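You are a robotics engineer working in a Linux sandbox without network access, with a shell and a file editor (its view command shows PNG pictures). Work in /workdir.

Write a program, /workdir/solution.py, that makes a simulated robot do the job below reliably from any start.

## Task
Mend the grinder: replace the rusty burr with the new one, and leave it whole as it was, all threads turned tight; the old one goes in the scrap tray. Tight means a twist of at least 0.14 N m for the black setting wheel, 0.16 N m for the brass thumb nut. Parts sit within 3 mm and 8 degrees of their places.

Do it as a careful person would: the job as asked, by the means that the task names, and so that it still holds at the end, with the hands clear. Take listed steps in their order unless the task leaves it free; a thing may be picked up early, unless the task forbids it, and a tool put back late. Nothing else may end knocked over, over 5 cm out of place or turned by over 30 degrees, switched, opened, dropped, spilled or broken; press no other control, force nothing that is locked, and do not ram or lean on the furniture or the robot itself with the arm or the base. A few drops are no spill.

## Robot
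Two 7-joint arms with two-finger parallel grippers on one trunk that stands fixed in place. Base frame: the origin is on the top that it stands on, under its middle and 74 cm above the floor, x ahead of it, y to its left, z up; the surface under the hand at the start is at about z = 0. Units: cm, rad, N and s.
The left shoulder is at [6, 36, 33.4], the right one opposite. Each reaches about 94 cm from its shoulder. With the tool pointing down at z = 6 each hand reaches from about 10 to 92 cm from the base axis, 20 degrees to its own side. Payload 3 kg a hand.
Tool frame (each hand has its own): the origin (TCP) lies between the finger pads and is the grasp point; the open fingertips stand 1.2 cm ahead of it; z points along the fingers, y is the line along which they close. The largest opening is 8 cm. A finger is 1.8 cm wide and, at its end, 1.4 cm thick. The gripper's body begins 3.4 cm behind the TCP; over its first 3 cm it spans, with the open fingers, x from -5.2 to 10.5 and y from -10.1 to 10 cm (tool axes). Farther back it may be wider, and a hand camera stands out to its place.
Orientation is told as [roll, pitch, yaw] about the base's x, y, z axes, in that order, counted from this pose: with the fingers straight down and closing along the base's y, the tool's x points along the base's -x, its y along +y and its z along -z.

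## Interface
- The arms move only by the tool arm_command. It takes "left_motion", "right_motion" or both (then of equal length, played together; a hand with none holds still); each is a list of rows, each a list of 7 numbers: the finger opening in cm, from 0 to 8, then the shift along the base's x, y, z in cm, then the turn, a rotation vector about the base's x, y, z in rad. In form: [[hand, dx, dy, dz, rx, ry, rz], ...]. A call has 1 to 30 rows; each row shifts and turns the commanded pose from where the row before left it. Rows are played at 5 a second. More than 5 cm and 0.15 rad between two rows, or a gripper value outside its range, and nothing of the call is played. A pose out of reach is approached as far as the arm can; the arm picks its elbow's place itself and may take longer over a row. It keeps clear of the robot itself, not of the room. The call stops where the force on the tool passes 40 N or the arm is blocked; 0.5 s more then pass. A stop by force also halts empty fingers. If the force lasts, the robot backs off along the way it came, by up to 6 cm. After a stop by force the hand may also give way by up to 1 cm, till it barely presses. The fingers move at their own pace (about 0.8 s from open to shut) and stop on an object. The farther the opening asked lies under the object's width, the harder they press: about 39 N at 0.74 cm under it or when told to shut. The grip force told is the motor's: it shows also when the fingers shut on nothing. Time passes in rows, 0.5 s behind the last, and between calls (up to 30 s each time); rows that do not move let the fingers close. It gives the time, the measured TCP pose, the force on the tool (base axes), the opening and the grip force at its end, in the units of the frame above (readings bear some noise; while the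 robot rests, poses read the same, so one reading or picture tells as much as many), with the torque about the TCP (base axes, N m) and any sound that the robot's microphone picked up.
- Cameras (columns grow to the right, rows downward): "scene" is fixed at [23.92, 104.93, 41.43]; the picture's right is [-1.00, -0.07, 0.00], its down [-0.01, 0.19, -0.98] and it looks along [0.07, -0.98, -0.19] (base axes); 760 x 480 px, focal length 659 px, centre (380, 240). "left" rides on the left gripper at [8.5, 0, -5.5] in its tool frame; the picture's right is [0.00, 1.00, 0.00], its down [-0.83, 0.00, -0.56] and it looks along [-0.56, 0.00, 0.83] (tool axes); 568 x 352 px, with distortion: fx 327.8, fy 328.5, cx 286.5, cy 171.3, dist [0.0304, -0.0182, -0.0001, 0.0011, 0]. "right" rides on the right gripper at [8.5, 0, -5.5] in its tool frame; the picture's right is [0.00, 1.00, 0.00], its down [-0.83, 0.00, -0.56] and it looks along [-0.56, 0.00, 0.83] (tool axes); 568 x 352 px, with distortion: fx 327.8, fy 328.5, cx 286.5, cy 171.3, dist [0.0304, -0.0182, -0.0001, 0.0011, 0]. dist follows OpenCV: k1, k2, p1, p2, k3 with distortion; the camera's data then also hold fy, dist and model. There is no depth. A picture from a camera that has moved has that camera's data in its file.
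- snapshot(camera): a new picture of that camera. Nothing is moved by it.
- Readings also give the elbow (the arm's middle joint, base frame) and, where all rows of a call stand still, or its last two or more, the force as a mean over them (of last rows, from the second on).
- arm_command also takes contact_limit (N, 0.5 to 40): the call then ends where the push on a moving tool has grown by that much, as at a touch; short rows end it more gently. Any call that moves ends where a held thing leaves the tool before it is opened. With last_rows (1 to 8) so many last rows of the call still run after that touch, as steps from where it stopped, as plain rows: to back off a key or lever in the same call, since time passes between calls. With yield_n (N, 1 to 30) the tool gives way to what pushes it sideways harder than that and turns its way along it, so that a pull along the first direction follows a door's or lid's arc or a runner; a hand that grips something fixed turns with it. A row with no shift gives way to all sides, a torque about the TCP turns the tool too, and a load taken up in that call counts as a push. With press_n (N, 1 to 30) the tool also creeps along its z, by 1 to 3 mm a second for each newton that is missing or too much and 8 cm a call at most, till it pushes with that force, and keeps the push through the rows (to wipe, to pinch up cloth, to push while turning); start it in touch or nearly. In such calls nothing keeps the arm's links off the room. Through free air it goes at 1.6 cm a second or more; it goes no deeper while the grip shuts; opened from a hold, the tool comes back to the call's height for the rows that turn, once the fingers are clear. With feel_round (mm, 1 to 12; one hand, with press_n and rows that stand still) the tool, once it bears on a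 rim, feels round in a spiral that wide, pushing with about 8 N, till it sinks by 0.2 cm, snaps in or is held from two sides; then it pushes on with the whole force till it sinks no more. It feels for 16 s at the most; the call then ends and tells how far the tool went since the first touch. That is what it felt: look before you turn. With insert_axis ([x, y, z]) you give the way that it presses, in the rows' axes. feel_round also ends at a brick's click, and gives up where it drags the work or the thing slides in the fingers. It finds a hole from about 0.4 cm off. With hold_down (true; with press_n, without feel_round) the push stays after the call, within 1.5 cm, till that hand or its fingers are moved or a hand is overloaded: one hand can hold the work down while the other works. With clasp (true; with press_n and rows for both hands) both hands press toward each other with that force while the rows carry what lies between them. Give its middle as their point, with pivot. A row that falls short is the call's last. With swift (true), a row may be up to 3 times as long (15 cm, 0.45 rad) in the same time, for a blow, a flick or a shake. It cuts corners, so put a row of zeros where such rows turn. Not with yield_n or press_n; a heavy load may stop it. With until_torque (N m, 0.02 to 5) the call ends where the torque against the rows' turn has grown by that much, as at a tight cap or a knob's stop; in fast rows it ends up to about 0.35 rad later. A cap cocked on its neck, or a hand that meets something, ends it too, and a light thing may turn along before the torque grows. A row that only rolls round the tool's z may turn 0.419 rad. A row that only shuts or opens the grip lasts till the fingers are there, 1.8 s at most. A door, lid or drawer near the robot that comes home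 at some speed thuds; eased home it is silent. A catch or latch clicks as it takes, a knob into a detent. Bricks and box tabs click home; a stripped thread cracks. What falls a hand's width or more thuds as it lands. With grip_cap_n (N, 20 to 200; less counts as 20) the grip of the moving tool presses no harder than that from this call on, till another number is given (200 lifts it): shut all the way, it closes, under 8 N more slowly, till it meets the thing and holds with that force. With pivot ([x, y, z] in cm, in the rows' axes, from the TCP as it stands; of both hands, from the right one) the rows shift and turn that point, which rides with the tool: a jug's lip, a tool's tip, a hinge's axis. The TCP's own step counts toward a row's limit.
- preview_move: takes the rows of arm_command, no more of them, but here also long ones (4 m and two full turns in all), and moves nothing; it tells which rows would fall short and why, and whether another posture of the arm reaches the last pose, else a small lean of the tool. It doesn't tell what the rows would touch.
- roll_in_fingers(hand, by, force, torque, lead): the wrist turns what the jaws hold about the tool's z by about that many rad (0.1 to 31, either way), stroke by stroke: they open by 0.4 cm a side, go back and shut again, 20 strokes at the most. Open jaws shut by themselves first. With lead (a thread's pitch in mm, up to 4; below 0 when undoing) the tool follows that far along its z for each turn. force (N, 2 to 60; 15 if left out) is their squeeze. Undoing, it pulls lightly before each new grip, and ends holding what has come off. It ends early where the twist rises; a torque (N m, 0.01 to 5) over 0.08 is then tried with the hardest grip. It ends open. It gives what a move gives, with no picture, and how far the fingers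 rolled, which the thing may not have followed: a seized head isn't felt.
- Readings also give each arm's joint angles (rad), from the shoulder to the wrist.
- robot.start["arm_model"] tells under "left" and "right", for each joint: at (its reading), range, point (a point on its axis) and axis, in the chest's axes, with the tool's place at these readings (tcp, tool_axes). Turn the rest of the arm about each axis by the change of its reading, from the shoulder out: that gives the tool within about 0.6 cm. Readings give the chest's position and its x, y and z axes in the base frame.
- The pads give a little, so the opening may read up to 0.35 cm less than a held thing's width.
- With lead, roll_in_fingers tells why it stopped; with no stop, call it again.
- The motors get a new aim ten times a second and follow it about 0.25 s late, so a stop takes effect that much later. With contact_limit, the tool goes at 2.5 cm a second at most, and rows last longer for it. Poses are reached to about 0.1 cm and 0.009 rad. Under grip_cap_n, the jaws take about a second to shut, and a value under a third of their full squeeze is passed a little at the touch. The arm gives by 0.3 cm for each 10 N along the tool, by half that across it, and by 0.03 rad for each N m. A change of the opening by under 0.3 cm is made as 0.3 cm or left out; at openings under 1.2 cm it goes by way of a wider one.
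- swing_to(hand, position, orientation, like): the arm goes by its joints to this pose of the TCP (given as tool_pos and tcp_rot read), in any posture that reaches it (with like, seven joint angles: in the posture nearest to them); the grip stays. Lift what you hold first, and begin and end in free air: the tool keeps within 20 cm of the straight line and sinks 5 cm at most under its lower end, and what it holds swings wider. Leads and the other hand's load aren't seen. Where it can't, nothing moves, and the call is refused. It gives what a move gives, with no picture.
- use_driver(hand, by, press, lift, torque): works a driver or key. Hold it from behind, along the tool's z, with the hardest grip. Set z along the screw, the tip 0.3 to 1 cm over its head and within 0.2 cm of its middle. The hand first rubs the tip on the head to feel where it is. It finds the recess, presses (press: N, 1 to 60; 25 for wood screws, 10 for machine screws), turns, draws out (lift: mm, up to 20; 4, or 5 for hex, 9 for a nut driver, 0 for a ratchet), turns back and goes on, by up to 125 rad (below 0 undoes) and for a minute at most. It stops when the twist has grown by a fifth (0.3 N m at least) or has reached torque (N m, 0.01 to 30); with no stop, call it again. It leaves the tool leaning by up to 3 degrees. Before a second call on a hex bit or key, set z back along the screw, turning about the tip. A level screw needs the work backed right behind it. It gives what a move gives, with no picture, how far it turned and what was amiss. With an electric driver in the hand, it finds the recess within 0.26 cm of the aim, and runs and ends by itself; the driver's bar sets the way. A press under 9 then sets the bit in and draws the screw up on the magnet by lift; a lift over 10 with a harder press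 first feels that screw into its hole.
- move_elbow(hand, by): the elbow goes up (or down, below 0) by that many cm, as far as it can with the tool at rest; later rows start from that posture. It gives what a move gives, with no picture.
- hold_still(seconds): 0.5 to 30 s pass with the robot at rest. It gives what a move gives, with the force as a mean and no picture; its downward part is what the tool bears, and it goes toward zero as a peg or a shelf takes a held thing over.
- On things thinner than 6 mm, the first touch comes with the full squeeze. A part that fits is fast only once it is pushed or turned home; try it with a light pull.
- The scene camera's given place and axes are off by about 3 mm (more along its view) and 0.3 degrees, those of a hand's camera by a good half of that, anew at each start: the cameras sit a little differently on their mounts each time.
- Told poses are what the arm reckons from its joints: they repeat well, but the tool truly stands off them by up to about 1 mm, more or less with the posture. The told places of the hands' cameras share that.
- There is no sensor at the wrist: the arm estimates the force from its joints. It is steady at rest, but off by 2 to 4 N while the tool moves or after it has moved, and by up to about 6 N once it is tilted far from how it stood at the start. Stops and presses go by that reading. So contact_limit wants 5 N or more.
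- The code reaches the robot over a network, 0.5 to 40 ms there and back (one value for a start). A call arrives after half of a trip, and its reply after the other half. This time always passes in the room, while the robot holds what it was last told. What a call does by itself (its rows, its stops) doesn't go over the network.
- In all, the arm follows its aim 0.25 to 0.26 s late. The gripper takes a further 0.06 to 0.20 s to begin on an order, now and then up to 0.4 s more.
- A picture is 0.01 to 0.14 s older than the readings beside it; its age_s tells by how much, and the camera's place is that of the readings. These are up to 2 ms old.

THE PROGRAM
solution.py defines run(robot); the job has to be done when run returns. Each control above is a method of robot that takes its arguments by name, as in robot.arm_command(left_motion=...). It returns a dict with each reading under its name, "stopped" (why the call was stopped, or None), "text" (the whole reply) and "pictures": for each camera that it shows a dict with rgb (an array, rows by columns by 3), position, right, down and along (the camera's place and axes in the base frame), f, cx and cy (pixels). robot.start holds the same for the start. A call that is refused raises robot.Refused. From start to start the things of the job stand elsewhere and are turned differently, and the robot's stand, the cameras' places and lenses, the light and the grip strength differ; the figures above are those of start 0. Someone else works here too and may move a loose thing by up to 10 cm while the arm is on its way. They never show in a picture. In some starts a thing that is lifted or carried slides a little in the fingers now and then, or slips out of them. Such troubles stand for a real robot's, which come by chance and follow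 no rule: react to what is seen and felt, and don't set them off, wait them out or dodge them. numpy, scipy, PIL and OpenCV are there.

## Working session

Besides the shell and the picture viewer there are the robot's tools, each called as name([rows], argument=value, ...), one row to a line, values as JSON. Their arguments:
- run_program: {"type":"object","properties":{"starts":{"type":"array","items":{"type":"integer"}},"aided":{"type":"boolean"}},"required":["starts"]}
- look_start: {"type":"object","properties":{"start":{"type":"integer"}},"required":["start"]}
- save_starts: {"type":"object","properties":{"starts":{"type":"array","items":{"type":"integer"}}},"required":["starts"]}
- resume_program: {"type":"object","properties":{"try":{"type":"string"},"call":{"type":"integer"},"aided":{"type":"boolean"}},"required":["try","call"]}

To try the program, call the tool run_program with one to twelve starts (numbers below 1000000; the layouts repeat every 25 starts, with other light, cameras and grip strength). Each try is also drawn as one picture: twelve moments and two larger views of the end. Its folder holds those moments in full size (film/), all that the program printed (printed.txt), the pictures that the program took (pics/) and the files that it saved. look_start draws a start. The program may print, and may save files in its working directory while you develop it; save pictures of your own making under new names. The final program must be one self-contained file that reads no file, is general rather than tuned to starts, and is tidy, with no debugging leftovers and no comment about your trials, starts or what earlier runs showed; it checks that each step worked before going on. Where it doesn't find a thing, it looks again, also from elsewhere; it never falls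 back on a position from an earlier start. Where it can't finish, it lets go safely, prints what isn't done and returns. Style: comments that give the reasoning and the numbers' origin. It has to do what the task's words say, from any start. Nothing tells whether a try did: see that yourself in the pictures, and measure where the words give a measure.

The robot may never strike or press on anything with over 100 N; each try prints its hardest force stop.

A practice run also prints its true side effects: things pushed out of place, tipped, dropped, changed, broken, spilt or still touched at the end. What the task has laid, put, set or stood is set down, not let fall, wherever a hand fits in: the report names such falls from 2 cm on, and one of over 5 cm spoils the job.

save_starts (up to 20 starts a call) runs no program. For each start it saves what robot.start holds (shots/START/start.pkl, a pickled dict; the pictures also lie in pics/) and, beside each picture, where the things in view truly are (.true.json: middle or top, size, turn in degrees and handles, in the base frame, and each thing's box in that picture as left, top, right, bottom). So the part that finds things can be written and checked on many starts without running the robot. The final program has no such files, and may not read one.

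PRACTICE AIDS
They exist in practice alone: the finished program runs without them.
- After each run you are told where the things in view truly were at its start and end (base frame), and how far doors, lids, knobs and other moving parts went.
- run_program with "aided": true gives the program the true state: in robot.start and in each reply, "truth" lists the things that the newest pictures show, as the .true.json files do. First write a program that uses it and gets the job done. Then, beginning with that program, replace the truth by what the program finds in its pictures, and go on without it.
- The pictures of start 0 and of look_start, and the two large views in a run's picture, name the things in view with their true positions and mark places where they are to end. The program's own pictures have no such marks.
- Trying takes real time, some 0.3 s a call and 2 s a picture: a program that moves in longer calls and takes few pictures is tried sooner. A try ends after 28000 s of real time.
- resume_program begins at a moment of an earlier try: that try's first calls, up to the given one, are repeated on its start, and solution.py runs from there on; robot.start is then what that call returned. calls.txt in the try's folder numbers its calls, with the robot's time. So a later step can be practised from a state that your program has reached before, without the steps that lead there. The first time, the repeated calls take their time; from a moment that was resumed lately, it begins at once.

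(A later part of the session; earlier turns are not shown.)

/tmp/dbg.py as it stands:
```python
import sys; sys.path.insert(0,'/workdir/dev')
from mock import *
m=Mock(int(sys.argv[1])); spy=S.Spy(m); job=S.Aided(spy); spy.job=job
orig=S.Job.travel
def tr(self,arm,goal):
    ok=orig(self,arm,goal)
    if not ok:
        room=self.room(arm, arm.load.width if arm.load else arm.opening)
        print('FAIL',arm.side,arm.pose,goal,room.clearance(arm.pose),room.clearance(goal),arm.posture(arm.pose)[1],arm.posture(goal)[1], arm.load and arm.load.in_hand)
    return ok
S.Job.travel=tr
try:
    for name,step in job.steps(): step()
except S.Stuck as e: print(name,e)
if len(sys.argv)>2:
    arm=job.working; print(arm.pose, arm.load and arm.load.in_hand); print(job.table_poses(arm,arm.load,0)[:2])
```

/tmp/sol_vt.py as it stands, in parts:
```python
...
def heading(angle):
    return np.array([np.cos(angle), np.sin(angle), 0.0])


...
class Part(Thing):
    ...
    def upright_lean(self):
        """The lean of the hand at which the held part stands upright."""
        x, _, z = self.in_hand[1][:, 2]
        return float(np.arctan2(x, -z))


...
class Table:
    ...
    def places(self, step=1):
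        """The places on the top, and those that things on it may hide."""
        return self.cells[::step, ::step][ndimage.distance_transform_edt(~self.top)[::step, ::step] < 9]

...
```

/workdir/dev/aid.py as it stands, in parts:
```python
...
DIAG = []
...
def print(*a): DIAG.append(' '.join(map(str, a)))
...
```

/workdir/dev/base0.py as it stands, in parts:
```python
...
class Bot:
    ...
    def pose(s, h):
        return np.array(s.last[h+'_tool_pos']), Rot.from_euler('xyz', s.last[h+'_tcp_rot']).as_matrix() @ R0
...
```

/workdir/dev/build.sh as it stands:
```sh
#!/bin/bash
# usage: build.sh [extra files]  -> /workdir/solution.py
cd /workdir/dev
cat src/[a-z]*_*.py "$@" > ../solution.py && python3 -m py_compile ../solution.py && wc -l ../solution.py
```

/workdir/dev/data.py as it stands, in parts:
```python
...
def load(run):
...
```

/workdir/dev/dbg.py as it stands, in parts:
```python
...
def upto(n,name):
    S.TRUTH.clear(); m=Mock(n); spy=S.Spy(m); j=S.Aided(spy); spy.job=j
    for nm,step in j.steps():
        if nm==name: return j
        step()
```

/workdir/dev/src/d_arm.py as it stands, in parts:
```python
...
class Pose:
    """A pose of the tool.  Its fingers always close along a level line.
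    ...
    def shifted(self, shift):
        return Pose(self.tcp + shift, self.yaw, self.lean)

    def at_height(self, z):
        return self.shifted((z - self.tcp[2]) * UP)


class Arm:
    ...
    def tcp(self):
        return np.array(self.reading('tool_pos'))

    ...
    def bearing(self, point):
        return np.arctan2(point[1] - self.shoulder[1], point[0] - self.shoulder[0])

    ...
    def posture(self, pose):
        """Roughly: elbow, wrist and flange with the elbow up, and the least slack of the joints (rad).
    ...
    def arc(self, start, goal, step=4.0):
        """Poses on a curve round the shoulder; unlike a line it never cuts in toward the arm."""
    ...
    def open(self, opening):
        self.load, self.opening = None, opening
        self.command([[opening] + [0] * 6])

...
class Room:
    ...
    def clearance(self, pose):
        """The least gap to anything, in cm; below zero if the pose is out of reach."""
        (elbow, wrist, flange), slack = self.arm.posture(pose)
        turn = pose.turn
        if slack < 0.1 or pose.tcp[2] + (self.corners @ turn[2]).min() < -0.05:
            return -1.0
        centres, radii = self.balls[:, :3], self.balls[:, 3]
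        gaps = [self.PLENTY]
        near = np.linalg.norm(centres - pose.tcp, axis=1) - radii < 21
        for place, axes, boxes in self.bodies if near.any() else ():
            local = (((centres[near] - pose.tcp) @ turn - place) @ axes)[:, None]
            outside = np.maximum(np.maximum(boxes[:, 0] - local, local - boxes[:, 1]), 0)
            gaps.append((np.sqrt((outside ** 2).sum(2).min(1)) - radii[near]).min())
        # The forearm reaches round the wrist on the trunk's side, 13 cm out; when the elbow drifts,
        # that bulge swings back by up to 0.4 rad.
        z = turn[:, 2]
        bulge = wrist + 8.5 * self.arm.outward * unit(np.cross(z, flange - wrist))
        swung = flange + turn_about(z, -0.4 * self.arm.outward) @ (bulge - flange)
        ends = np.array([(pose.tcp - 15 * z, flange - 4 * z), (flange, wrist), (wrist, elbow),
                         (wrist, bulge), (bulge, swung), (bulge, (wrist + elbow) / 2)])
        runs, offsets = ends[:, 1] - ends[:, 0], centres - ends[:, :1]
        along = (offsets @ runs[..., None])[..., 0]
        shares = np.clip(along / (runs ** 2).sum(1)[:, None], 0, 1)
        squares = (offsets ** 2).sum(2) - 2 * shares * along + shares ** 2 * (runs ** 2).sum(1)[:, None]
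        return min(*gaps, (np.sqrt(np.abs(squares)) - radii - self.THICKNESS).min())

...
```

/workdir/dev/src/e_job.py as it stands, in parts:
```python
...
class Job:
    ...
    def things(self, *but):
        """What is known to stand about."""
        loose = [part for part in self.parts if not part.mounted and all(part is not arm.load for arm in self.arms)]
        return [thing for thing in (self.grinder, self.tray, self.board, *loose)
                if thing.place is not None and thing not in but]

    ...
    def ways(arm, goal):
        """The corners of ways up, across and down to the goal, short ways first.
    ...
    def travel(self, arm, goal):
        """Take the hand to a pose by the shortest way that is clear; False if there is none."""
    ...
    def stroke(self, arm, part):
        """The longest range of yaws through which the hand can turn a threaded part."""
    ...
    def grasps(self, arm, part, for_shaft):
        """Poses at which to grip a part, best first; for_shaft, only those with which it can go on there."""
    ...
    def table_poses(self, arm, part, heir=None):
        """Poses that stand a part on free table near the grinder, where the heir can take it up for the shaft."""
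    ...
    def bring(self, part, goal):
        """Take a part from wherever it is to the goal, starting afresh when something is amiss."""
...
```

```bash
cd /workdir; cat dev/aid.py dev/mock.py dev/mocks.sh dev/data.py dev/vt.py dev/t_survey.py
```

```text
# ======================= practice only: truth in place of vision =======================
import pickle, time, traceback
NAMES = {'grinder': 'grinder body', 'scrap tray': 'scrap tray', 'board': 'spares board', 'thumb nut': 'brass thumb nut', 'crank': 'crank',
         'setting wheel': 'black setting wheel', 'hopper': 'brass hopper', 'rusty burr': 'rusty burr', 'new burr': 'new burr'}
TRUTH = {}
LOG = []
DIAG = []
shout = print
def print(*a): DIAG.append(' '.join(map(str, a)))
class Spy:
    def __init__(s, robot):
        s.r = robot; s.start = robot.start; s.Refused = robot.Refused; s.n = 0; s.job = None; s.tag = ''; s.t = 0
        s.note(robot.start)
    def note(s, r):
        for t in r.get('truth', []):
            TRUTH[t['name']] = dict(t, n=s.n)
    def __getattr__(s, name):
        f = getattr(s.r, name)
        def call(**kw):
            r = f(**kw); s.n += 1; s.note(r); s.t = r.get('time_s', s.t)
            e = dict(n=s.n, call=name, tag=s.tag, why=[f.name for f in traceback.extract_stack()[-7:-1]], kw=kw, reply={k: v for k, v in r.items() if k not in ('pictures', 'text')})
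            if 'pictures' in r:
                e['cam'] = {c: {k: v for k, v in p.items() if k != 'rgb'} for c, p in r['pictures'].items()}
            j = s.job
            if j:
                e['arms'] = {a.side: dict(aim=a.aim, tcp=a.tcp, turn=a.turn, width=a.reading('width'), load=a.load and a.load.name, in_hand=a.load and a.load.in_hand, mount=a.mount.copy(), yaw=a.pose.yaw, lean=a.pose.lean) for a in j.arms}
                e['belief'] = {t.name: (t.place, t.turn, getattr(t, 'mounted', None)) for t in (j.grinder, j.tray, j.board, *j.parts)}
            LOG.append(e)
            if name == 'preview_move':
                for k in r:
                    if 'fall short' in k: DIAG.append(f'   preview {s.n} {s.tag} {r[k][r[k].find('('):][:70]}')
            if name == 'arm_command':
                for k in r:
                    if 'out of reach' in k or 'sound' in k or 'heard' in k or 'leant' in k: DIAG.append(f'   call {s.n} {s.tag} {k} {str(r[k])[:120]}')
                if r['stopped'] and 'as much as was asked' not in r['stopped']: DIAG.append(f"   stop {s.n} {s.tag} {r['stopped'][:90]}")
            return r
        return call

def true_pose(thing):
    t = TRUTH.get(NAMES[thing.name])
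    if t is None: return None
    c = np.array(t['centre'], float); yaw = np.radians(t['yaw'])
    if thing.name == 'crank': c = c - 3.585 * heading(yaw)
    c[2] = t['foot_top_z'][0]
    if thing.name == 'crank' and t['tilt'] < 6: c[2] = t['centre'][2] - 2.0 + 3.585 * np.sin(np.radians(t['tilt'])) * (c[2] > 5)
    return c, yaw, t['tilt']

class Aided(Job):
    def place_true(self, thing):
        c, yaw, tilt = true_pose(thing)
        thing.stand(c, yaw)
        if thing is self.grinder: self.restack()
        return tilt
    def read_calibration(self, arm, views):
        self.place_true(self.grinder)
    def see(self, arm, thing):
        arm.look()
        c, yaw, tilt = true_pose(thing)
        if apart(c, thing.place) > 1.5 or tilt > 10: raise Lost(f'the {thing.name} is not where it was')
        self.place_true(thing)
    def see_load(self, arm, part):
        arm.look()
        part.follow(arm)
        c, yaw, tilt = true_pose(part)
        self.place_true(self.grinder)
        if np.linalg.norm(c - part.place) > 0.27 or tilt > 4:
            print('   slid', np.round(c - part.place, 2), tilt)
            raise Lost(f'the {part.name} has slid')
        part.stand(c, yaw); part.hold(arm)
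    def search(self, part):
        arm = self.working
        for k, d in enumerate(([0, 0], [8, 0], [-8, 8], [-8, -8], [20, 0], [0, 20], [0, -20])):
            self.travel(arm, arm.make_pose([part.place[0] + d[0], part.place[1] + d[1], 26], arm.middle_yaw(part.place) + 0.7 * (-1) ** k, STRAIGHT_DOWN))
            arm.look()
            if k and TRUTH[NAMES[part.name]]['n'] == self.robot.n: break
        self.place_true(self.grinder)
        if part.mounted: return
        old = part.place
        tilt = self.place_true(part)
        print('   found', part.name, 'was', np.round(old, 1), TRUTH[NAMES[part.name]])
        if apart(part.place, self.grinder.place) < 0.5 and tilt < 10 and abs(part.place[2] - part.seat) < 1: part.mounted = True; self.restack()
        elif tilt > 10 or part.place[2] > 1 or part.place[2] < -1:
            for k in range(3):
                if self.travel(arm, arm.make_pose([*part.place[:2], part.place[2] + 14], arm.middle_yaw(part.place) + 1.3 * (k - 1), 0.3)): arm.look()
            raise Stuck('fallen')

JOB = Aided
def run(robot):
    spy = Spy(robot); job = JOB(spy); spy.job = job
    t0 = time.process_time()
    try:
        for name, step in job.steps():
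            spy.tag = name
            step()
            els = [e['reply'][job.working.side + '_elbow'] for e in LOG if e['tag'] == name and e['call'] == 'arm_command']
            print(name, 'ok t=%.0f call %d' % (spy.t, spy.n), 'elbow', np.round(max(els, key=lambda e: e[0])), job.working.side[0])
        end = 'DONE cpu %.0f' % (time.process_time() - t0)
    except (Lost, Stuck, robot.Refused) as trouble:
        end = f'STOPPED {spy.tag}: {trouble}'
        job.let_go()
    except Exception:
        end = 'CRASH ' + traceback.format_exc()[-300:]; print(traceback.format_exc())
    print(end); shout(end)
    pickle.dump(LOG, open('log.pkl', 'wb'))
    open('diag.txt', 'w').write('\n'.join(DIAG) + '\n')
"""Kinematic stand-in for the robot, to exercise the planner: python3 mock.py start..."""
import sys, pickle, json, glob, importlib.util, numpy as np, time, os
from scipy.spatial.transform import Rotation as Rot
spec = importlib.util.spec_from_file_location('sol', '/workdir/solution.py'); S = importlib.util.module_from_spec(spec); sys.modules['sol']=S; spec.loader.exec_module(S)
os.chdir('/tmp')
sys.path.insert(0, '/workdir/dev'); from data import load
class Mock:
    class Refused(Exception): pass
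    def __init__(s, n):
        s.start = pickle.load(open(f'/workdir/shots/{n % 25}/start.pkl', 'rb')); s.T = {}
        s.D = load(sorted(glob.glob(f'/workdir/runs/0[2-9]*_start{n}'))[0]); s.k = 0
        for f in glob.glob(f'/workdir/shots/{n % 25}/pics/*.true.json'):
            for t in json.load(open(f))['things']: s.T[t['name']] = t
        s.T.update(s.D[-1]['truth'])
        if 'scrap tray' not in s.T: s.T['scrap tray'] = dict(name='scrap tray', centre=s.T['scrap']['top'], yaw=s.T['scrap']['yaw'], tilt=0, foot_top_z=[0, 2.2])
        g = s.T['grinder body']; s.g = np.array(g['centre'][:2]); s.P = {}
        for p in S.make_parts():
            if p.mounted: p.stand([*s.g, p.seat], np.radians(g['yaw']))
            else: p.stand([*s.T['new burr']['centre'][:2], 0.6], 0)
            p.ang = 0.0; s.P[p.name] = p
        s.A = {h: dict(p=np.array(s.start[h + '_tool_pos']), R=Rot.from_euler('xyz', s.start[h + '_tcp_rot']).as_matrix() @ S.TOOL_DOWN, w=8.0, held=None, M=0, F=0) for h in ('left', 'right')}
        s.t = 0
    def reply(s, stopped=None):
        r = dict(stopped=stopped, time_s=s.t)
        for h, a in s.A.items():
            r.update({h + '_tool_pos': list(a['p']), h + '_tcp_rot': list(Rot.from_matrix(a['R'] @ S.TOOL_DOWN).as_euler('xyz')), h + '_width': a['w'], h + '_joint angles': [0] * 7, h + '_elbow': [0] * 3, h + '_moment': [0, 0, a['M']], h + '_ft_force': [0, 0, a['F']]})
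        for p in s.P.values():
            c = p.place + (3.585 * S.heading(p.yaw) + [0, 0, 2] if p.name == 'crank' else 0)
            s.T[S.NAMES[p.name]] = dict(name=S.NAMES[p.name], centre=list(c), yaw=np.degrees(p.yaw), tilt=0, foot_top_z=[p.place[2], 0])
        r['truth'] = list(s.T.values()); return r
    def snapshot(s, camera):
        s.k += 1; return dict(truth=s.reply()['truth'], pictures={camera: s.D[s.k - 1]['pic'] if s.k <= 4 else {}})
    def swing_to(s, hand, position, orientation, like):
        s.A[hand].update(p=np.array(position), R=Rot.from_euler('xyz', orientation).as_matrix() @ S.TOOL_DOWN); return s.reply()
    def move_elbow(s, **kw): return s.reply()
    def preview_move(s, **kw): return {}
    def arm_command(s, **kw):
        h = 'left' if 'left_motion' in kw else 'right'; a = s.A[h]; rows = np.array(kw[h + '_motion']); assert len(rows) <= 30
        s.t += 0.5
        for r in rows:
            s.t += 0.2
            assert np.linalg.norm(r[1:4]) <= 5 and (np.linalg.norm(r[4:]) <= 0.15 or (abs(r[6]) <= .419 and not r[4:6].any())), r
            if r[0] > 0: s.t += 0.6 * (a['w'] != r[0]); a.update(w=r[0], held=None, M=0)
            elif not a['held']:
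                s.t += 0.8; p = min(s.P.values(), key=lambda p: np.linalg.norm(p.place + p.grip * S.UP - a['p']))
                if np.linalg.norm(p.place + p.grip * S.UP - a['p']) < 1: a.update(w=p.width, held=p)
                else: a['w'] = 0
            dR = Rot.from_rotvec(r[4:]).as_matrix(); p = a['held']; old = a['p']
            a['p'] = a['p'] + r[1:4]; a['R'] = dR @ a['R']
            if p:
                p.place = a['p'] + dR @ (p.place - old); p.turn = dR @ p.turn
                on = S.apart(p.place, s.g) < 0.3
                if on and p.pitch and p.place[2] < p.seat + p.entry + 0.25:
                    full = p.entry / p.pitch * S.TURN
                    p.ang = np.clip(p.ang + r[6], -1, full); a['M'] = 0.3 * max(0, -p.ang)
                    if p.ang < full: p.place[2] = p.seat + p.entry * p.ang / full
                floor = (p.seat + p.entry * (p.ang > 1) if on else 0.4 if S.apart(p.place, s.T['scrap tray']['centre']) < 5 else 0)
                if 'contact_limit' in kw and r[3] < 0 and p.place[2] < floor:
                    a['p'][2] += floor - p.place[2]; p.place[2] = floor
                    return s.reply('as much as was asked')
        return s.reply()
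S.Arm.raise_elbow = lambda s: None
_View = S.View
S.View = lambda pic, arm: _View(pic, arm) if pic else None
if __name__ == '__main__':
    import io, contextlib
    for n in map(int, sys.argv[1:]):
        S.TRUTH.clear(); S.LOG.clear(); S.DIAG.clear(); m = Mock(n); buf = io.StringIO()
        with contextlib.redirect_stdout(buf): S.run(m)
        out = list(S.DIAG)
        arms = ''.join(l.split()[-1] for l in out if ' ok t=' in l)
        parks = {}
        for e in S.LOG:
            for k, v in e.get('belief', {}).items():
                if v[0] is not None and abs(v[0][2]) < 0.01 and k not in ('grinder', 'scrap tray', 'board'): parks[k[:7]] = np.round(v[0][:2]).astype(int).tolist()
        zmax = {}
        for e in S.LOG:
            for a in e.get('arms', {}).values():
                if a['load']: zmax[a['load'][:7]] = max(zmax.get(a['load'][:7], 0), int(a['tcp'][2]))
        print(n, 'g', m.g, arms, out[-1].replace('\n',' ')[-110:], 't', int(m.t), 'calls', len(S.LOG), parks, list(zmax.values()))
        msgs = []
        for l in out[:-1]:
            if ' ok t=' not in l and 'twists' not in l and 'Traceback' not in l and 'found' not in l: msgs.append(l[:22])
        if msgs: print('    ', msgs[:5])
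#!/bin/bash
cd /workdir; a=("$@"); h=$(( (${#a[@]}+1)/2 ))
OMP_NUM_THREADS=1 python3 dev/mock.py "${a[@]:0:$h}" > /tmp/o1 2>&1 & OMP_NUM_THREADS=1 python3 dev/mock.py "${a[@]:$h}" > /tmp/o2 2>&1; wait; cat /tmp/o1 /tmp/o2 | cut -c1-300 | head -40
"""Loads the pictures of a run with their camera data, truth and the arm's state."""
import pickle, glob, os, numpy as np, cv2
def load(run):
    L = pickle.load(open(f'{run}/log.pkl', 'rb')); out = []; truth = {}
    files = sorted(f for f in glob.glob(f'{run}/pics/*.png') if not os.path.basename(f).startswith('000_'))
    files.sort(key=lambda f: int(os.path.basename(f).split('_')[0]))
    snaps = [e for e in L if e['call'] == 'snapshot']
    for e, f in zip(snaps, files):
        side = e['kw']['camera']; assert side in f, (f, side)
        pic = dict(e['cam'][side], rgb=cv2.imread(f)[..., ::-1].copy())
        now = {t['name']: t for t in e['reply'].get('truth', [])}
        truth = {**truth, **now}
        out.append(dict(file=f, side=side, pic=pic, now=now, truth=truth, arm=e['arms'][side], tag=e['tag'], belief=e['belief'], n=e['n'], why=e.get('why')))
    return out
"""Helpers for trying the vision on stored pictures."""
import sys, importlib.util, subprocess, glob, numpy as np, cv2
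sys.path.insert(0, '/workdir/dev')
from data import load
src = ''.join(open(f).read() for f in sorted(glob.glob('/workdir/dev/src/[a-z]*_*.py'), key=lambda f: f.split('/')[-1].split('_')[0]))
open('/tmp/sol_vt.py', 'w').write(src)
spec = importlib.util.spec_from_file_location('sol', '/tmp/sol_vt.py'); S = importlib.util.module_from_spec(spec); sys.modules['sol'] = S; spec.loader.exec_module(S)
np.set_printoptions(precision=2, suppress=True, linewidth=220)
NAMES = {'grinder': 'grinder body', 'scrap tray': 'scrap tray', 'board': 'spares board', 'thumb nut': 'brass thumb nut', 'crank': 'crank',
         'setting wheel': 'black setting wheel', 'hopper': 'brass hopper', 'rusty burr': 'rusty burr', 'new burr': 'new burr'}
class FakeArm:
    def __init__(s, side): s.side = side; s.mount = np.zeros(6); s.cast = None
    def reading(s, k): return s.width
def views(D, arms=None):
    arms = arms or {h: FakeArm(h) for h in ('left', 'right')}; out = []
    for d in D:
        a = arms[d['side']]; a.tcp, a.turn, a.width = d['arm']['tcp'], d['arm']['turn'], d['arm']['width']
        v = S.View(d['pic'], a); v.d = d; out.append(v)
    return out
def things(truth):
    T = {t.name: t for t in (S.Thing('grinder', S.BODY), S.Thing('scrap tray', S.TRAY), S.Thing('board', S.BOARD), *S.make_parts())}
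    for k in list(T):
        t = truth.get(NAMES[k])
        if t is None: del T[k]; continue
        c = np.array(t['centre'], float); yaw = np.radians(t['yaw'])
        if k == 'crank': c -= 3.585 * S.heading(yaw)
        c[2] = t['foot_top_z'][0]; T[k].stand(c, yaw); T[k].tilt = t['tilt']
    return T
PAL = dict(wood=(150, 100, 50), brass=(255, 220, 0), rust=(255, 0, 0), blue=(0, 0, 255), grey=(170, 170, 170), dark=(60, 60, 60), glare=(255, 255, 255))
def classes(v):
    im = np.zeros(v.rgb.shape, np.uint8); im[:] = (0, 120, 0)
    for k, c in PAL.items(): im[v.colours[k] > .5] = c
    return im
def overlay(v, th, others=(), z=1, crop=None, img=None):
    im = cv2.resize((v.rgb if img is None else img).astype(np.uint8), None, fx=z, fy=z, interpolation=cv2.INTER_CUBIC)
    P, N = v.outline(th, others); px = v.project(P); e = v.edge_strength(px, N)
    for p, s in zip((px + .5) * z - .5, e):
        cv2.circle(im, tuple(np.round(p * 16).astype(int)), 16 if z > 1.5 else 10, (0, 255, 0) if s > .4 else (255, 0, 255), -1, cv2.LINE_AA, 4)
    if crop is not None:
        c = (v.project(th.world(th.shape.cloud.mean(0))) * z).astype(int)
        im = cv2.copyMakeBorder(im, crop, crop, crop, crop, cv2.BORDER_CONSTANT); c = np.clip(c, 0, np.array(im.shape[1::-1]) - 2 * crop)
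        im = im[c[1]:c[1] + 2 * crop, c[0]:c[0] + 2 * crop]
    return im
def sheet(ims, cols, out='/workdir/v/m1.png', scale=1):
    h, w = max(i.shape[0] for i in ims), max(i.shape[1] for i in ims); M = np.zeros((h * -(-len(ims) // cols), w * cols, 3), np.uint8)
    for k, i in enumerate(ims): M[k // cols * h:k // cols * h + i.shape[0], k % cols * w:k % cols * w + i.shape[1]] = i
    if scale != 1: M = cv2.resize(M, None, fx=scale, fy=scale, interpolation=cv2.INTER_AREA)
    cv2.imwrite(out, M[..., ::-1])
def stacked(T, names=None):
    g = T['grinder']; sh = S.BODY
    for k, p in T.items():
        if isinstance(p, S.Part) and S.apart(p.place, g.place) < .4 and abs(p.place[2] - p.seat) < .25: sh = sh.carrying(p.shape, p.seat, p.yaw - g.yaw)
    g.shape = sh; return g
import sys; sys.path.insert(0,'/workdir/dev')
from vt import *
import time,glob
ims=[]
for run in sorted(glob.glob('/workdir/runs/020_start*')):
    D=load(run); V=views(D[:4]); T=things(D[-1]['truth']); t0=time.time()
    tab=S.Table(V)
    g=S.Thing('grinder',S.BODY.carrying(S.HOPPER,7.1,0).carrying(S.NUT,15.6,0)); tray=S.Thing('scrap tray',S.TRAY); board=S.Thing('board',S.BOARD)
    s=run[-2:]; known=[]
    for th in (g,tray,board):
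        m=S.find(th,V,tab.places(2),S.level_turns(np.pi/2),known); known.append(th)
        t=T.get(th.name)
        s+=' | %s %.2f'%(th.name[:5],m)+(' %s %.1f'%((th.place-t.place)[:2],np.degrees(S.wrap(th.yaw-t.yaw,np.pi/2))) if t else ' at %s'%th.place[:2])
    g.shape=g.shape.carrying(S.CRANK,14.3,0); qs=[]; p,y=g.place,g.yaw
    for k in range(4):
        g.stand(p,y+k*np.pi/2); qs.append(S.fit(g,V,S.on_level(.2,.03)))
    g.stand(p,y+np.argmax(qs)*np.pi/2)
    s+=' | quad %s %.0f'%(np.array(qs),np.degrees(S.wrap(g.yaw-T.get('grinder',g).yaw)))
    b=S.Thing('new burr',S.BURR); m=S.find(b,V,S.grid(board.place,4,1,0.6),[np.eye(3)],[g],tries=9)
    s+=' | burr %.2f %s'%(m,(b.place-T.get('new burr',board).place)[:2])
    tab.wall_in(known+[b],[(0,0),(6,36),(6,-36)])
    print(s,'%.0fs'%(time.time()-t0),len(tab.walls))
    im=np.zeros(tab.SIZE+(3,),np.uint8); im[tab.gaps>0]=(90,90,90); im[tab.top]=(200,150,90)
    im=cv2.resize(im,None,fx=4,fy=4,interpolation=cv2.INTER_NEAREST)
    px=lambda P:((np.array(P)[...,:2]-tab.CORNER+.5)*4)[...,::-1].astype(np.int32)
    for th in known: cv2.polylines(im,[px(th.world(S.square(5.5,0)))],True,(255,255,255))
    lf=D[-1]['truth'].get('spice grinder leaflet')
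    if lf: cv2.polylines(im,[px(lf['centre']+S.oblong(-21,21,9.65,0)@S.turn_about(S.UP,np.radians(lf['yaw'])).T)],True,(0,255,0))
    ims.append(im)
sheet(ims,4,scale=.7)
```

```bash
cd /workdir; sed -i 's/turn_about(z, -0.4 \* self.arm.outward)/turn_about(z, 0.4 * self.arm.outward)/' dev/src/d_arm.py; grep -n "swung =" dev/src/d_arm.py; dev/build.sh aid.py; ls runs | grep -E '^02[0-9]' | sed 's/.*start//' | sort -n | uniq | tr '\n' ' '; time dev/mocks.sh 25 26 27 28 29 30 31 32 33 34 35 36 37 38 39 40 41 42 43 44 45 46 49
```

```text
285:        swung = flange + turn_about(z, 0.4 * self.arm.outward) @ (bulge - flange)
1503 ../solution.py
25 26 27 28 29 30 31 32 33 34 35 36 37 38 39 40 41 42 43 44 45 46 49 25 g [27.8 21.3] rrrrrrrrrrrrrr DONE cpu 26 t 587 calls 435 {'thumb n': [29, 4], 'crank': [17, 8], 'setting': [35, 11], 'hopper': [23, 7]} [19, 19, 19, 24, 19, 37]
26 g [27.5 -7.2] llllllllllllll DONE cpu 25 t 578 calls 432 {'thumb n': [27, -27], 'crank': [38, -20], 'setting': [13, -16], 'hopper': [22, -23]} [19, 19, 19, 24, 19, 19]
27 g [29.  -6.2] llllllllllllll DONE cpu 34 t 577 calls 432 {'thumb n': [27, -23], 'crank': [37, -21], 'setting': [15, -19], 'hopper': [17, -12]} [19, 19, 19, 24, 19, 19]
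28 g [25.  -4.4] llllllllllllll DONE cpu 26 t 571 calls 434 {'thumb n': [12, -17], 'crank': [32, -20], 'setting': [39, -16], 'hopper': [31, -27]} [22, 19, 19, 24, 19, 19]
29 g [ 20.9 -10.7] llllll STOPPED put on the new burr: no hand can get at the new burr t 290 calls 210 {'thumb n': [39, -16], 'crank': [30, -25], 'setting': [34, -10], 'hopper': [28, 1]} [19, 19, 19, 24, 19]
     ['the left arm finds no ']
30 g [11.9 15.6] rrrrrrlrrrrrrr DONE cpu 24 t 612 calls 453 {'thumb n': [30, 14], 'crank': [24, 2], 'setting': [32, 2], 'hopper': [28, 21]} [19, 19, 19, 24, 19, 19]
31 g [22.2 -8.8] llllll STOPPED put on the new burr: no hand can get at the new burr t 293 calls 218 {'thumb n': [40, -7], 'crank': [36, -19], 'setting': [41, -15], 'hopper': [29, 5]} [22, 19, 19, 24, 19]
     ['the new burr is not wh']
32 g [17.4 15.7] rrrrrr STOPPED put on the new burr: no hand can get at the new burr t 305 calls 222 {'thumb n': [31, 3], 'crank': [21, -1], 'setting': [33, 15], 'hopper': [31, -7]} [19, 19, 19, 24, 22]
     ['the new burr is not wh']
33 g [ 21.8 -12.5] lllllrrlllllll DONE cpu 36 t 607 calls 456 {'thumb n': [37, -22], 'crank': [29, -28], 'setting': [32, -33], 'hopper': [10, -18]} [19, 19, 19, 24, 19, 22]
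34 g [21.8 -8.7] llllll STOPPED put on the new burr: no hand can get at the new burr t 287 calls 214 {'thumb n': [39, -12], 'crank': [29, -26], 'setting': [41, -18], 'hopper': [24, 2]} [19, 19, 19, 24, 19]
     ['the new burr is not wh']
35 g [22.4 20.1] rrrrrrlrrrrrrr DONE cpu 25 t 616 calls 459 {'thumb n': [32, 4], 'crank': [21, 1], 'setting': [37, 12], 'hopper': [36, 19]} [22, 19, 19, 24, 19, 19]
     ['the right arm finds no']
36 g [ 22.8 -11.8] llllll STOPPED put on the new burr: no hand can get at the new burr t 291 calls 216 {'thumb n': [41, -15], 'crank': [32, -29], 'setting': [25, 3], 'hopper': [33, -7]} [19, 19, 19, 24, 19]
     ['the new burr is not wh']
37 g [16.8 13. ] rrrrrr STOPPED put on the new burr: no hand can get at the new burr t 290 calls 213 {'thumb n': [30, 0], 'crank': [34, 12], 'setting': [21, -4], 'hopper': [34, 19]} [19, 19, 19, 24, 19]
     ['the new burr is not wh']
38 g [13.2 16.3] rrrrrrlrrrrrrr DONE cpu 23 t 610 calls 453 {'thumb n': [31, 13], 'crank': [24, 2], 'setting': [34, 1], 'hopper': [27, 22]} [19, 19, 19, 24, 22, 25]
39 g [ 18.8 -15.8] lllllrrlllllll DONE cpu 41 t 659 calls 483 {'thumb n': [33, -15], 'crank': [32, -27], 'setting': [26, -3], 'hopper': [29, -10], 'rusty b': [29, 13]} [22, 19, 19, 24, 40, 19]
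     ['the left arm finds no ']
40 g [ 23.3 -18.3] lll STOPPED take off the setting wheel: the left arm finds no way there t 219 calls 151 {'thumb n': [36, -23], 'crank': [31, -34]} [22, 19, 15]
     ['the left arm finds no ']
41 g [25.3 -4.8] llllll STOPPED put on the new burr: the left arm cannot swing round t 274 calls 201 {'thumb n': [12, -17], 'crank': [31, -21], 'setting': [38, -19], 'hopper': [29, -28]} [19, 19, 19, 24, 19]
42 g [17.1 14. ] rrrrrrrrrrrrrr DONE cpu 25 t 580 calls 435 {'thumb n': [30, 0], 'crank': [36, 11], 'setting': [21, -2], 'hopper': [36, -9]} [22, 19, 19, 24, 19, 19]
43 g [ 24.3 -12.7] llllll STOPPED put on the new burr: no hand can get at the new burr t 293 calls 217 {'thumb n': [36, -19], 'crank': [30, -29], 'setting': [40, -24], 'hopper': [10, -18]} [22, 19, 19, 24, 19]
     ['the new burr is not wh']
44 g [20.4 20.7] rrrrrrlrrrrrrr DONE cpu 19 t 619 calls 453 {'thumb n': [31, 5], 'crank': [37, 17], 'setting': [20, 2], 'hopper': [28, -5]} [22, 19, 19, 24, 22, 19]
45 g [ 17.8 -16.2] llllllllllllll DONE cpu 21 t 577 calls 432 {'thumb n': [36, -14], 'crank': [26, -2], 'setting': [34, -29], 'hopper': [34, -20]} [19, 19, 19, 24, 19, 19]
46 g [22.7 -6.9] llllll STOPPED put on the new burr: no hand can get at the new burr t 282 calls 211 {'thumb n': [43, -15], 'crank': [32, -21], 'setting': [10, -18], 'hopper': [37, -13]} [22, 19, 19, 24, 19]
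     ['the left arm finds no ']
49 g [ 18.9 -23.8] llllllllllllll DONE cpu 24 t 684 calls 550 {'thumb n': [26, -8], 'crank': [35, -19], 'setting': [18, -9], 'hopper': [34, -33]} [19, 19, 19, 24, 19, 19]
real	5m32.409s
user	10m28.583s
sys	0m3.882s
```

```bash
cd /workdir; cat runs/025_start43/diag.txt | cut -c1-200 | head -40
```

```text
find the things ok t=50 call 35 elbow [15. 27. 64.] l
   call 89 take off the thumb nut the left forearm leant on something, up to 44 N 
   stop 89 take off the thumb nut stopped in row 10 (left hand): the arm was blocked (forearm on something outside); the com
   call 90 take off the thumb nut the left forearm leant on something, up to 47 N 
   stop 90 take off the thumb nut stopped in row 9 (left hand): the arm was blocked (forearm on something outside); the comm
   call 91 take off the thumb nut the left forearm leant on something, up to 12 N 
   call 92 take off the thumb nut the left forearm leant on something, up to 12 N 
take off the thumb nut ok t=140 call 93 elbow [23. 12. 48.] l
take off the crank ok t=169 call 116 elbow [22. 14. 52.] l
take off the setting wheel ok t=252 call 166 elbow [20. 25. 61.] l
take off the hopper ok t=282 call 189 elbow [21. 14. 52.] l
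put the rusty burr in the tray ok t=310 call 211 elbow [27. 12. 41.] l
put on the new burr ok t=353 call 240 elbow [27. 12. 41.] l
put on the hopper ok t=382 call 266 elbow [17. 13. 53.] l
   stop 292 put on the setting wheel stopped in row 2 (left hand): it sank and bears again, or is held from two sides; the comm
put on the setting wheel ok t=418 call 293 elbow [15. 24. 62.] l
setting wheel: 4.3 turns, twists [0.32 0.2  0.35]
tighten the setting wheel ok t=488 call 346 elbow [17. 24. 62.] l
put on the crank ok t=518 call 375 elbow [18.  7. 44.] l
   call 383 put on the thumb nut the left forearm leant on something, up to 42 N 
   stop 383 put on the thumb nut stopped in row 13 (left hand): the arm was blocked (forearm on something outside); the com
the fingers met something on their way to the thumb nut; looking again
   found thumb nut was [ 38.4 -23.9   0. ] {'name': 'brass thumb nut', 'centre': [38.4, -23.9, 0.9], 'size': [2.5, 2.5, 1.7], 'yaw': -36.0, 'tilt': 0, 'foot_top_z': [0.0, 1.7], 'n': 390}
   call 398 put on the thumb nut the left forearm leant on something, up to 16 N 
   call 400 put on the thumb nut the left forearm leant on something, up to 15 N 
   call 401 put on the thumb nut the left forearm leant on something, up to 22 N 
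   call 402 put on the thumb nut the left forearm leant on something, up to 32 N 
   call 403 put on the thumb nut the left forearm leant on something, up to 29 N 
   call 404 put on the thumb nut the left forearm leant on something, up to 28 N 
put on the thumb nut ok t=558 call 418 elbow [26. 14. 46.] l
thumb nut: 6.2 turns, twists [0.15 0.28 0.34]
tighten the thumb nut ok t=641 call 478 elbow [16. 26. 63.] l
check the work ok t=643 call 481 elbow [12. 27. 64.] l
DONE cpu 37
```

```bash
cd /workdir; python3 - <<'E'
import re
s=open('dev/mock.py').read()
s=s.replace("        s.T.update(s.D[-1]['truth'])\n","        for d in s.D[::-1]: s.T.update(d['now'])\n")
open('dev/mock.py','w').write(s)
E
cat dev/dbg.py; time dev/mocks.sh 29 31 32 34 36 37 41 43 46 40
```

```text
import sys; sys.path.insert(0,'/workdir/dev')
from mock import *
np.set_printoptions(precision=1,suppress=True,linewidth=200)
def upto(n,name):
    S.TRUTH.clear(); m=Mock(n); spy=S.Spy(m); j=S.Aided(spy); spy.job=j
    for nm,step in j.steps():
        if nm==name: return j
        step()
29 g [ 20.9 -10.7] llllllrlllllll DONE cpu 29 t 622 calls 461 {'thumb n': [39, -16], 'crank': [30, -25], 'setting': [34, -10], 'hopper': [28, 1]} [19, 19, 19, 24, 19, 19]
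     ['the left arm finds no ']
31 g [22.2 -8.8] llllllllllllll DONE cpu 25 t 580 calls 435 {'thumb n': [40, -7], 'crank': [36, -19], 'setting': [41, -15], 'hopper': [29, 5]} [22, 19, 19, 24, 19, 19]
32 g [17.4 15.7] rrrrrrlrrrrrrr DONE cpu 22 t 611 calls 453 {'thumb n': [31, 3], 'crank': [21, -1], 'setting': [33, 15], 'hopper': [31, -7]} [19, 19, 19, 24, 22, 19]
34 g [21.8 -8.7] llllllllllllll DONE cpu 28 t 576 calls 432 {'thumb n': [39, -12], 'crank': [29, -26], 'setting': [41, -18], 'hopper': [24, 2]} [19, 19, 19, 24, 19, 19]
36 g [ 23.  -11.8] llllllllllllll DONE cpu 26 t 581 calls 434 {'thumb n': [41, -15], 'crank': [34, -25], 'setting': [25, 3], 'hopper': [33, -7]} [19, 19, 19, 24, 19, 19]
37 g [16.9 13. ] rrrrrrrrrrrrrr DONE cpu 25 t 581 calls 433 {'thumb n': [30, 0], 'crank': [34, 12], 'setting': [21, -4], 'hopper': [34, 19]} [19, 19, 19, 24, 19, 19]
41 g [25.3 -4.8] llllll STOPPED put on the new burr: the left arm cannot swing round t 274 calls 201 {'thumb n': [12, -17], 'crank': [31, -21], 'setting': [38, -19], 'hopper': [29, -28]} [19, 19, 19, 24, 19]
43 g [ 24.3 -12.7] llllllllllllll DONE cpu 42 t 580 calls 434 {'thumb n': [36, -19], 'crank': [30, -29], 'setting': [40, -24], 'hopper': [10, -18]} [22, 19, 19, 24, 19, 19]
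46 g [22.7 -6.9] llllllrlllllll DONE cpu 30 t 616 calls 463 {'thumb n': [43, -15], 'crank': [32, -21], 'setting': [10, -18], 'hopper': [37, -13]} [22, 19, 19, 24, 19, 19]
     ['the left arm finds no ']
40 g [ 23.3 -18.3] lll STOPPED take off the setting wheel: the left arm finds no way there t 219 calls 151 {'thumb n': [36, -23], 'crank': [31, -34]} [22, 19, 15]
     ['the left arm finds no ']
real	2m45.625s
user	4m54.664s
sys	0m3.104s
```

```bash
cd /workdir; cat > /tmp/d41.py <<'E'
import sys; sys.path.insert(0,'/workdir/dev')
from dbg import *
j=upto(41,'put on the new burr'); a=j.working
print(a.side,a.pose,'new',j.new.place,'board',j.board.place,'tray',j.tray.place)
room=j.room(a,a.opening)
for z in range(8,50,3): p=a.pose.at_height(z); print(z,'%.2f'%room.clearance(p),'slack %.2f'%a.posture(p)[1], a.posture(p)[0].ravel())
goal=S.Pose(a.shoulder*[1,1,0]+30*S.heading(-.25)+48*S.UP,-.25)
print(room.clearance(goal))
for g in (j.shaft_poses,):
    for arm in j.arms: print(arm.side,len(j.grasps(arm,j.new,True)),len(j.grasps(arm,j.new,False)))
E
cat > /tmp/d40.py <<'E'
import sys; sys.path.insert(0,'/workdir/dev')
from dbg import *
j=upto(40,'take off the setting wheel'); a=j.working
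S.DIAG.clear()
try: j.bring(j.wheel,j.table_poses)
except Exception as e: print('EXC',repr(e))
print(S.DIAG, a.pose, a.load and a.load.name)
room=j.room(a,a.load.width,load=a.load)
for z in range(int(a.pose.tcp[2]),50,3): p=a.pose.at_height(z); print(z,'%.2f'%room.clearance(p),'slack %.2f'%a.posture(p)[1])
P=j.table_poses(a,j.wheel); print(len(P)); 
for p in P[:12]: print(p,'%.2f'%room.clearance(p),'%.2f'%room.clearance(p.shifted(5*S.UP)))
print(j.stroke(a,j.wheel))
E
OMP_NUM_THREADS=1 python3 /tmp/d41.py > /tmp/o1 2>&1 & OMP_NUM_THREADS=1 python3 /tmp/d40.py > /tmp/o2 2>&1; wait; cat /tmp/o1 /tmp/o2 | cut -c1-260 | head -70
```

```text
left Pose(tcp=array([ 52. , -25.8,   8.1]), yaw=np.float64(-2.9741083158929538), lean=np.float64(0.5504279886619852)) new [16.   9.6  0.6] board [15.9  9.5  0. ] tray [ 52.2 -26.    0. ]
8 2.26 slack 1.08 [ 21.5   9.7  45.1  38.5 -19.3  24.8  41.3 -27.6  25.6]
11 2.31 slack 1.11 [ 21.1  10.3  46.8  38.4 -19.3  27.7  41.3 -27.6  28.6]
14 2.60 slack 1.14 [ 20.6  10.9  48.3  38.3 -19.4  30.6  41.3 -27.6  31.6]
17 3.11 slack 1.18 [ 20.2  11.5  49.7  38.1 -19.5  33.5  41.3 -27.6  34.6]
20 3.79 slack 1.18 [ 19.8  12.1  50.9  38.  -19.6  36.4  41.3 -27.6  37.6]
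23 4.00 slack 1.15 [ 19.3  12.6  51.9  37.8 -19.6  39.3  41.3 -27.6  40.6]
26 4.00 slack 1.09 [ 19.   13.2  52.8  37.6 -19.7  42.2  41.3 -27.6  43.6]
29 4.00 slack 1.02 [ 18.6  13.6  53.5  37.5 -19.8  45.1  41.3 -27.6  46.6]
32 4.00 slack 0.92 [ 18.4  13.9  54.1  37.3 -19.9  48.   41.3 -27.6  49.6]
35 4.00 slack 0.80 [ 18.1  14.1  54.4  37.1 -20.1  50.9  41.3 -27.6  52.6]
38 4.00 slack 0.66 [ 18.   14.2  54.6  36.9 -20.2  53.7  41.3 -27.6  55.6]
41 4.00 slack 0.50 [ 18.   14.   54.4  36.7 -20.4  56.6  41.3 -27.6  58.6]
44 4.00 slack 0.32 [ 18.   13.7  54.   36.5 -20.6  59.4  41.3 -27.6  61.6]
47 4.00 slack 0.12 [ 18.3  12.8  52.9  36.2 -20.9  62.2  41.3 -27.6  64.6]
4.0
left 0 10
right 4 32
EXC NoWay('the left arm finds no way there')
['the left arm finds no way there; looking again'] Pose(tcp=array([ 23.3, -18.3,  19.2]), yaw=np.float64(0.4524036622729417), lean=np.float64(0.0)) setting wheel
19 1.05 slack 0.36
22 4.00 slack 0.36
25 4.00 slack 0.36
28 4.00 slack 0.36
31 4.00 slack 0.36
34 4.00 slack 0.36
37 4.00 slack 0.36
40 4.00 slack 0.36
43 4.00 slack 0.36
46 4.00 slack 0.36
49 4.00 slack 0.36
0
[-4.5  0.5]
```

```bash
cd /workdir; cat > /tmp/d41.py <<'E'
import sys; sys.path.insert(0,'/workdir/dev')
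from dbg import *
j=upto(41,'put on the new burr'); a=j.working
room=j.room(a,a.opening)
goal=S.Pose(a.shoulder*[1,1,0]+30*S.heading(-.25)+48*S.UP,-.25)
W=j.ways(a,goal); print(len(W))
for c in W[:3]+[w for w in W if len(w)==2][:8]:
    P=sum([a.arc(x,y,2.0) for x,y in zip(c,c[1:])],[]); cl=[room.clearance(p) for p in P]; k=np.argmin(cl)
    print(len(c),c[0].tcp[2],'%.2f'%min(cl),P[k].tcp,'%.2f'%P[k].yaw,'slack %.2f'%a.posture(P[k])[1])
print(j.travel(a,goal), a.pose)
away = a.outward * np.clip(np.pi + a.outward * a.bearing(j.grinder.place), 1.6, 2.4); print(away)
E
cat > /tmp/d40.py <<'E'
import sys; sys.path.insert(0,'/workdir/dev')
from dbg import *
j=upto(40,'take off the setting wheel'); a=j.working
try: j.bring(j.wheel,j.table_poses)
except Exception as e: print('EXC',repr(e))
old=S.peaks
def pk(scores,places,n,sp):
    r=old(scores,places,n,sp); print([(tuple(places[i,:2].astype(int).tolist()),round(float(scores[i]),1)) for i in r]); return r
S.peaks=pk
P=j.table_poses(a,j.wheel)
print([(t.name,t.place) for t in j.things()], j.wheel.upright_lean())
im=np.zeros(j.table.SIZE+(3,),np.uint8); im[j.table.gaps>0]=90; im[j.table.top]=(90,150,200)
S.cv2.imwrite('/workdir/v/m1.png',S.cv2.resize(im,None,fx=4,fy=4,interpolation=0))
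E
OMP_NUM_THREADS=1 python3 /tmp/d41.py > /tmp/o1 2>&1 & OMP_NUM_THREADS=1 python3 /tmp/d40.py > /tmp/o2 2>&1; wait; cat /tmp/o1 /tmp/o2 | cut -c1-900 | head -70
```

```text
105
2 48.0 4.00 [ 52.4 -23.9  48. ] -2.90 slack 0.12
3 48.0 4.00 [ 52.4 -23.9  48. ] -2.96 slack 0.24
3 48.0 -1.00 [ 52.  -25.8  48. ] -2.85 slack -0.24
2 48.0 4.00 [ 52.4 -23.9  48. ] -2.90 slack 0.12
2 42.0 0.00 [53.3 -9.  42. ] -2.29 slack 1.25
2 36.0 0.00 [53.3 -9.  36. ] -2.29 slack 1.64
2 30.0 -3.31 [52.5 -2.  30. ] -1.99 slack 1.61
2 24.0 -5.27 [52.2 -0.3 24. ] -1.91 slack 1.48
False Pose(tcp=array([ 52. , -25.8,   8.1]), yaw=np.float64(-2.9741083158929538), lean=np.float64(0.5504279886619852))
2.012538052122436
EXC NoWay('the left arm finds no way there')
[((9, -12), 42.2), ((27, -7), 41.9), ((13, -13), 41.9), ((23, -7), 41.8), ((34, -11), 41.7), ((38, -11), 41.7), ((30, -3), 41.5), ((31, -8), 41.4), ((10, -16), 41.4), ((40, -15), 41.4), ((36, -7), 41.1), ((26, -3), 41.0), ((19, -8), 40.9), ((34, -15), 40.9), ((10, -20), 40.6), ((41, -19), 40.4), ((42, -11), 40.3), ((34, -3), 40.3), ((5, -11), 40.1), ((44, -15), 40.1), ((6, -15), 40.0), ((15, -9), 40.0), ((6, -19), 39.8), ((9, -8), 39.5), ((29, 1), 39.5), ((25, 1), 39.2), ((45, -19), 38.9), ((43, -23), 38.3), ((21, -30), 37.4), ((2, -14), 37.3), ((48, -16), 37.2), ((2, -19), 37.1), ((25, -30), 37.0), ((22, -34), 36.6), ((47, -23), 36.2), ((41, -27), 35.6), ((25, -37), 35.6), ((45, -27), 35.1), ((50, -20), 35.0), ((22, -40), 34.5)]
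[('grinder', array([ 23.3, -18.3,   0. ])), ('scrap tray', array([ 52.8, -34.4,   0. ])), ('board', array([15.,  3.,  0.])), ('thumb nut', array([ 36., -23.,   0.])), ('crank', array([ 31., -34.,   0.])), ('new burr', array([12.4,  1.6,  0.6]))] 4.3413563841163333e-05
```

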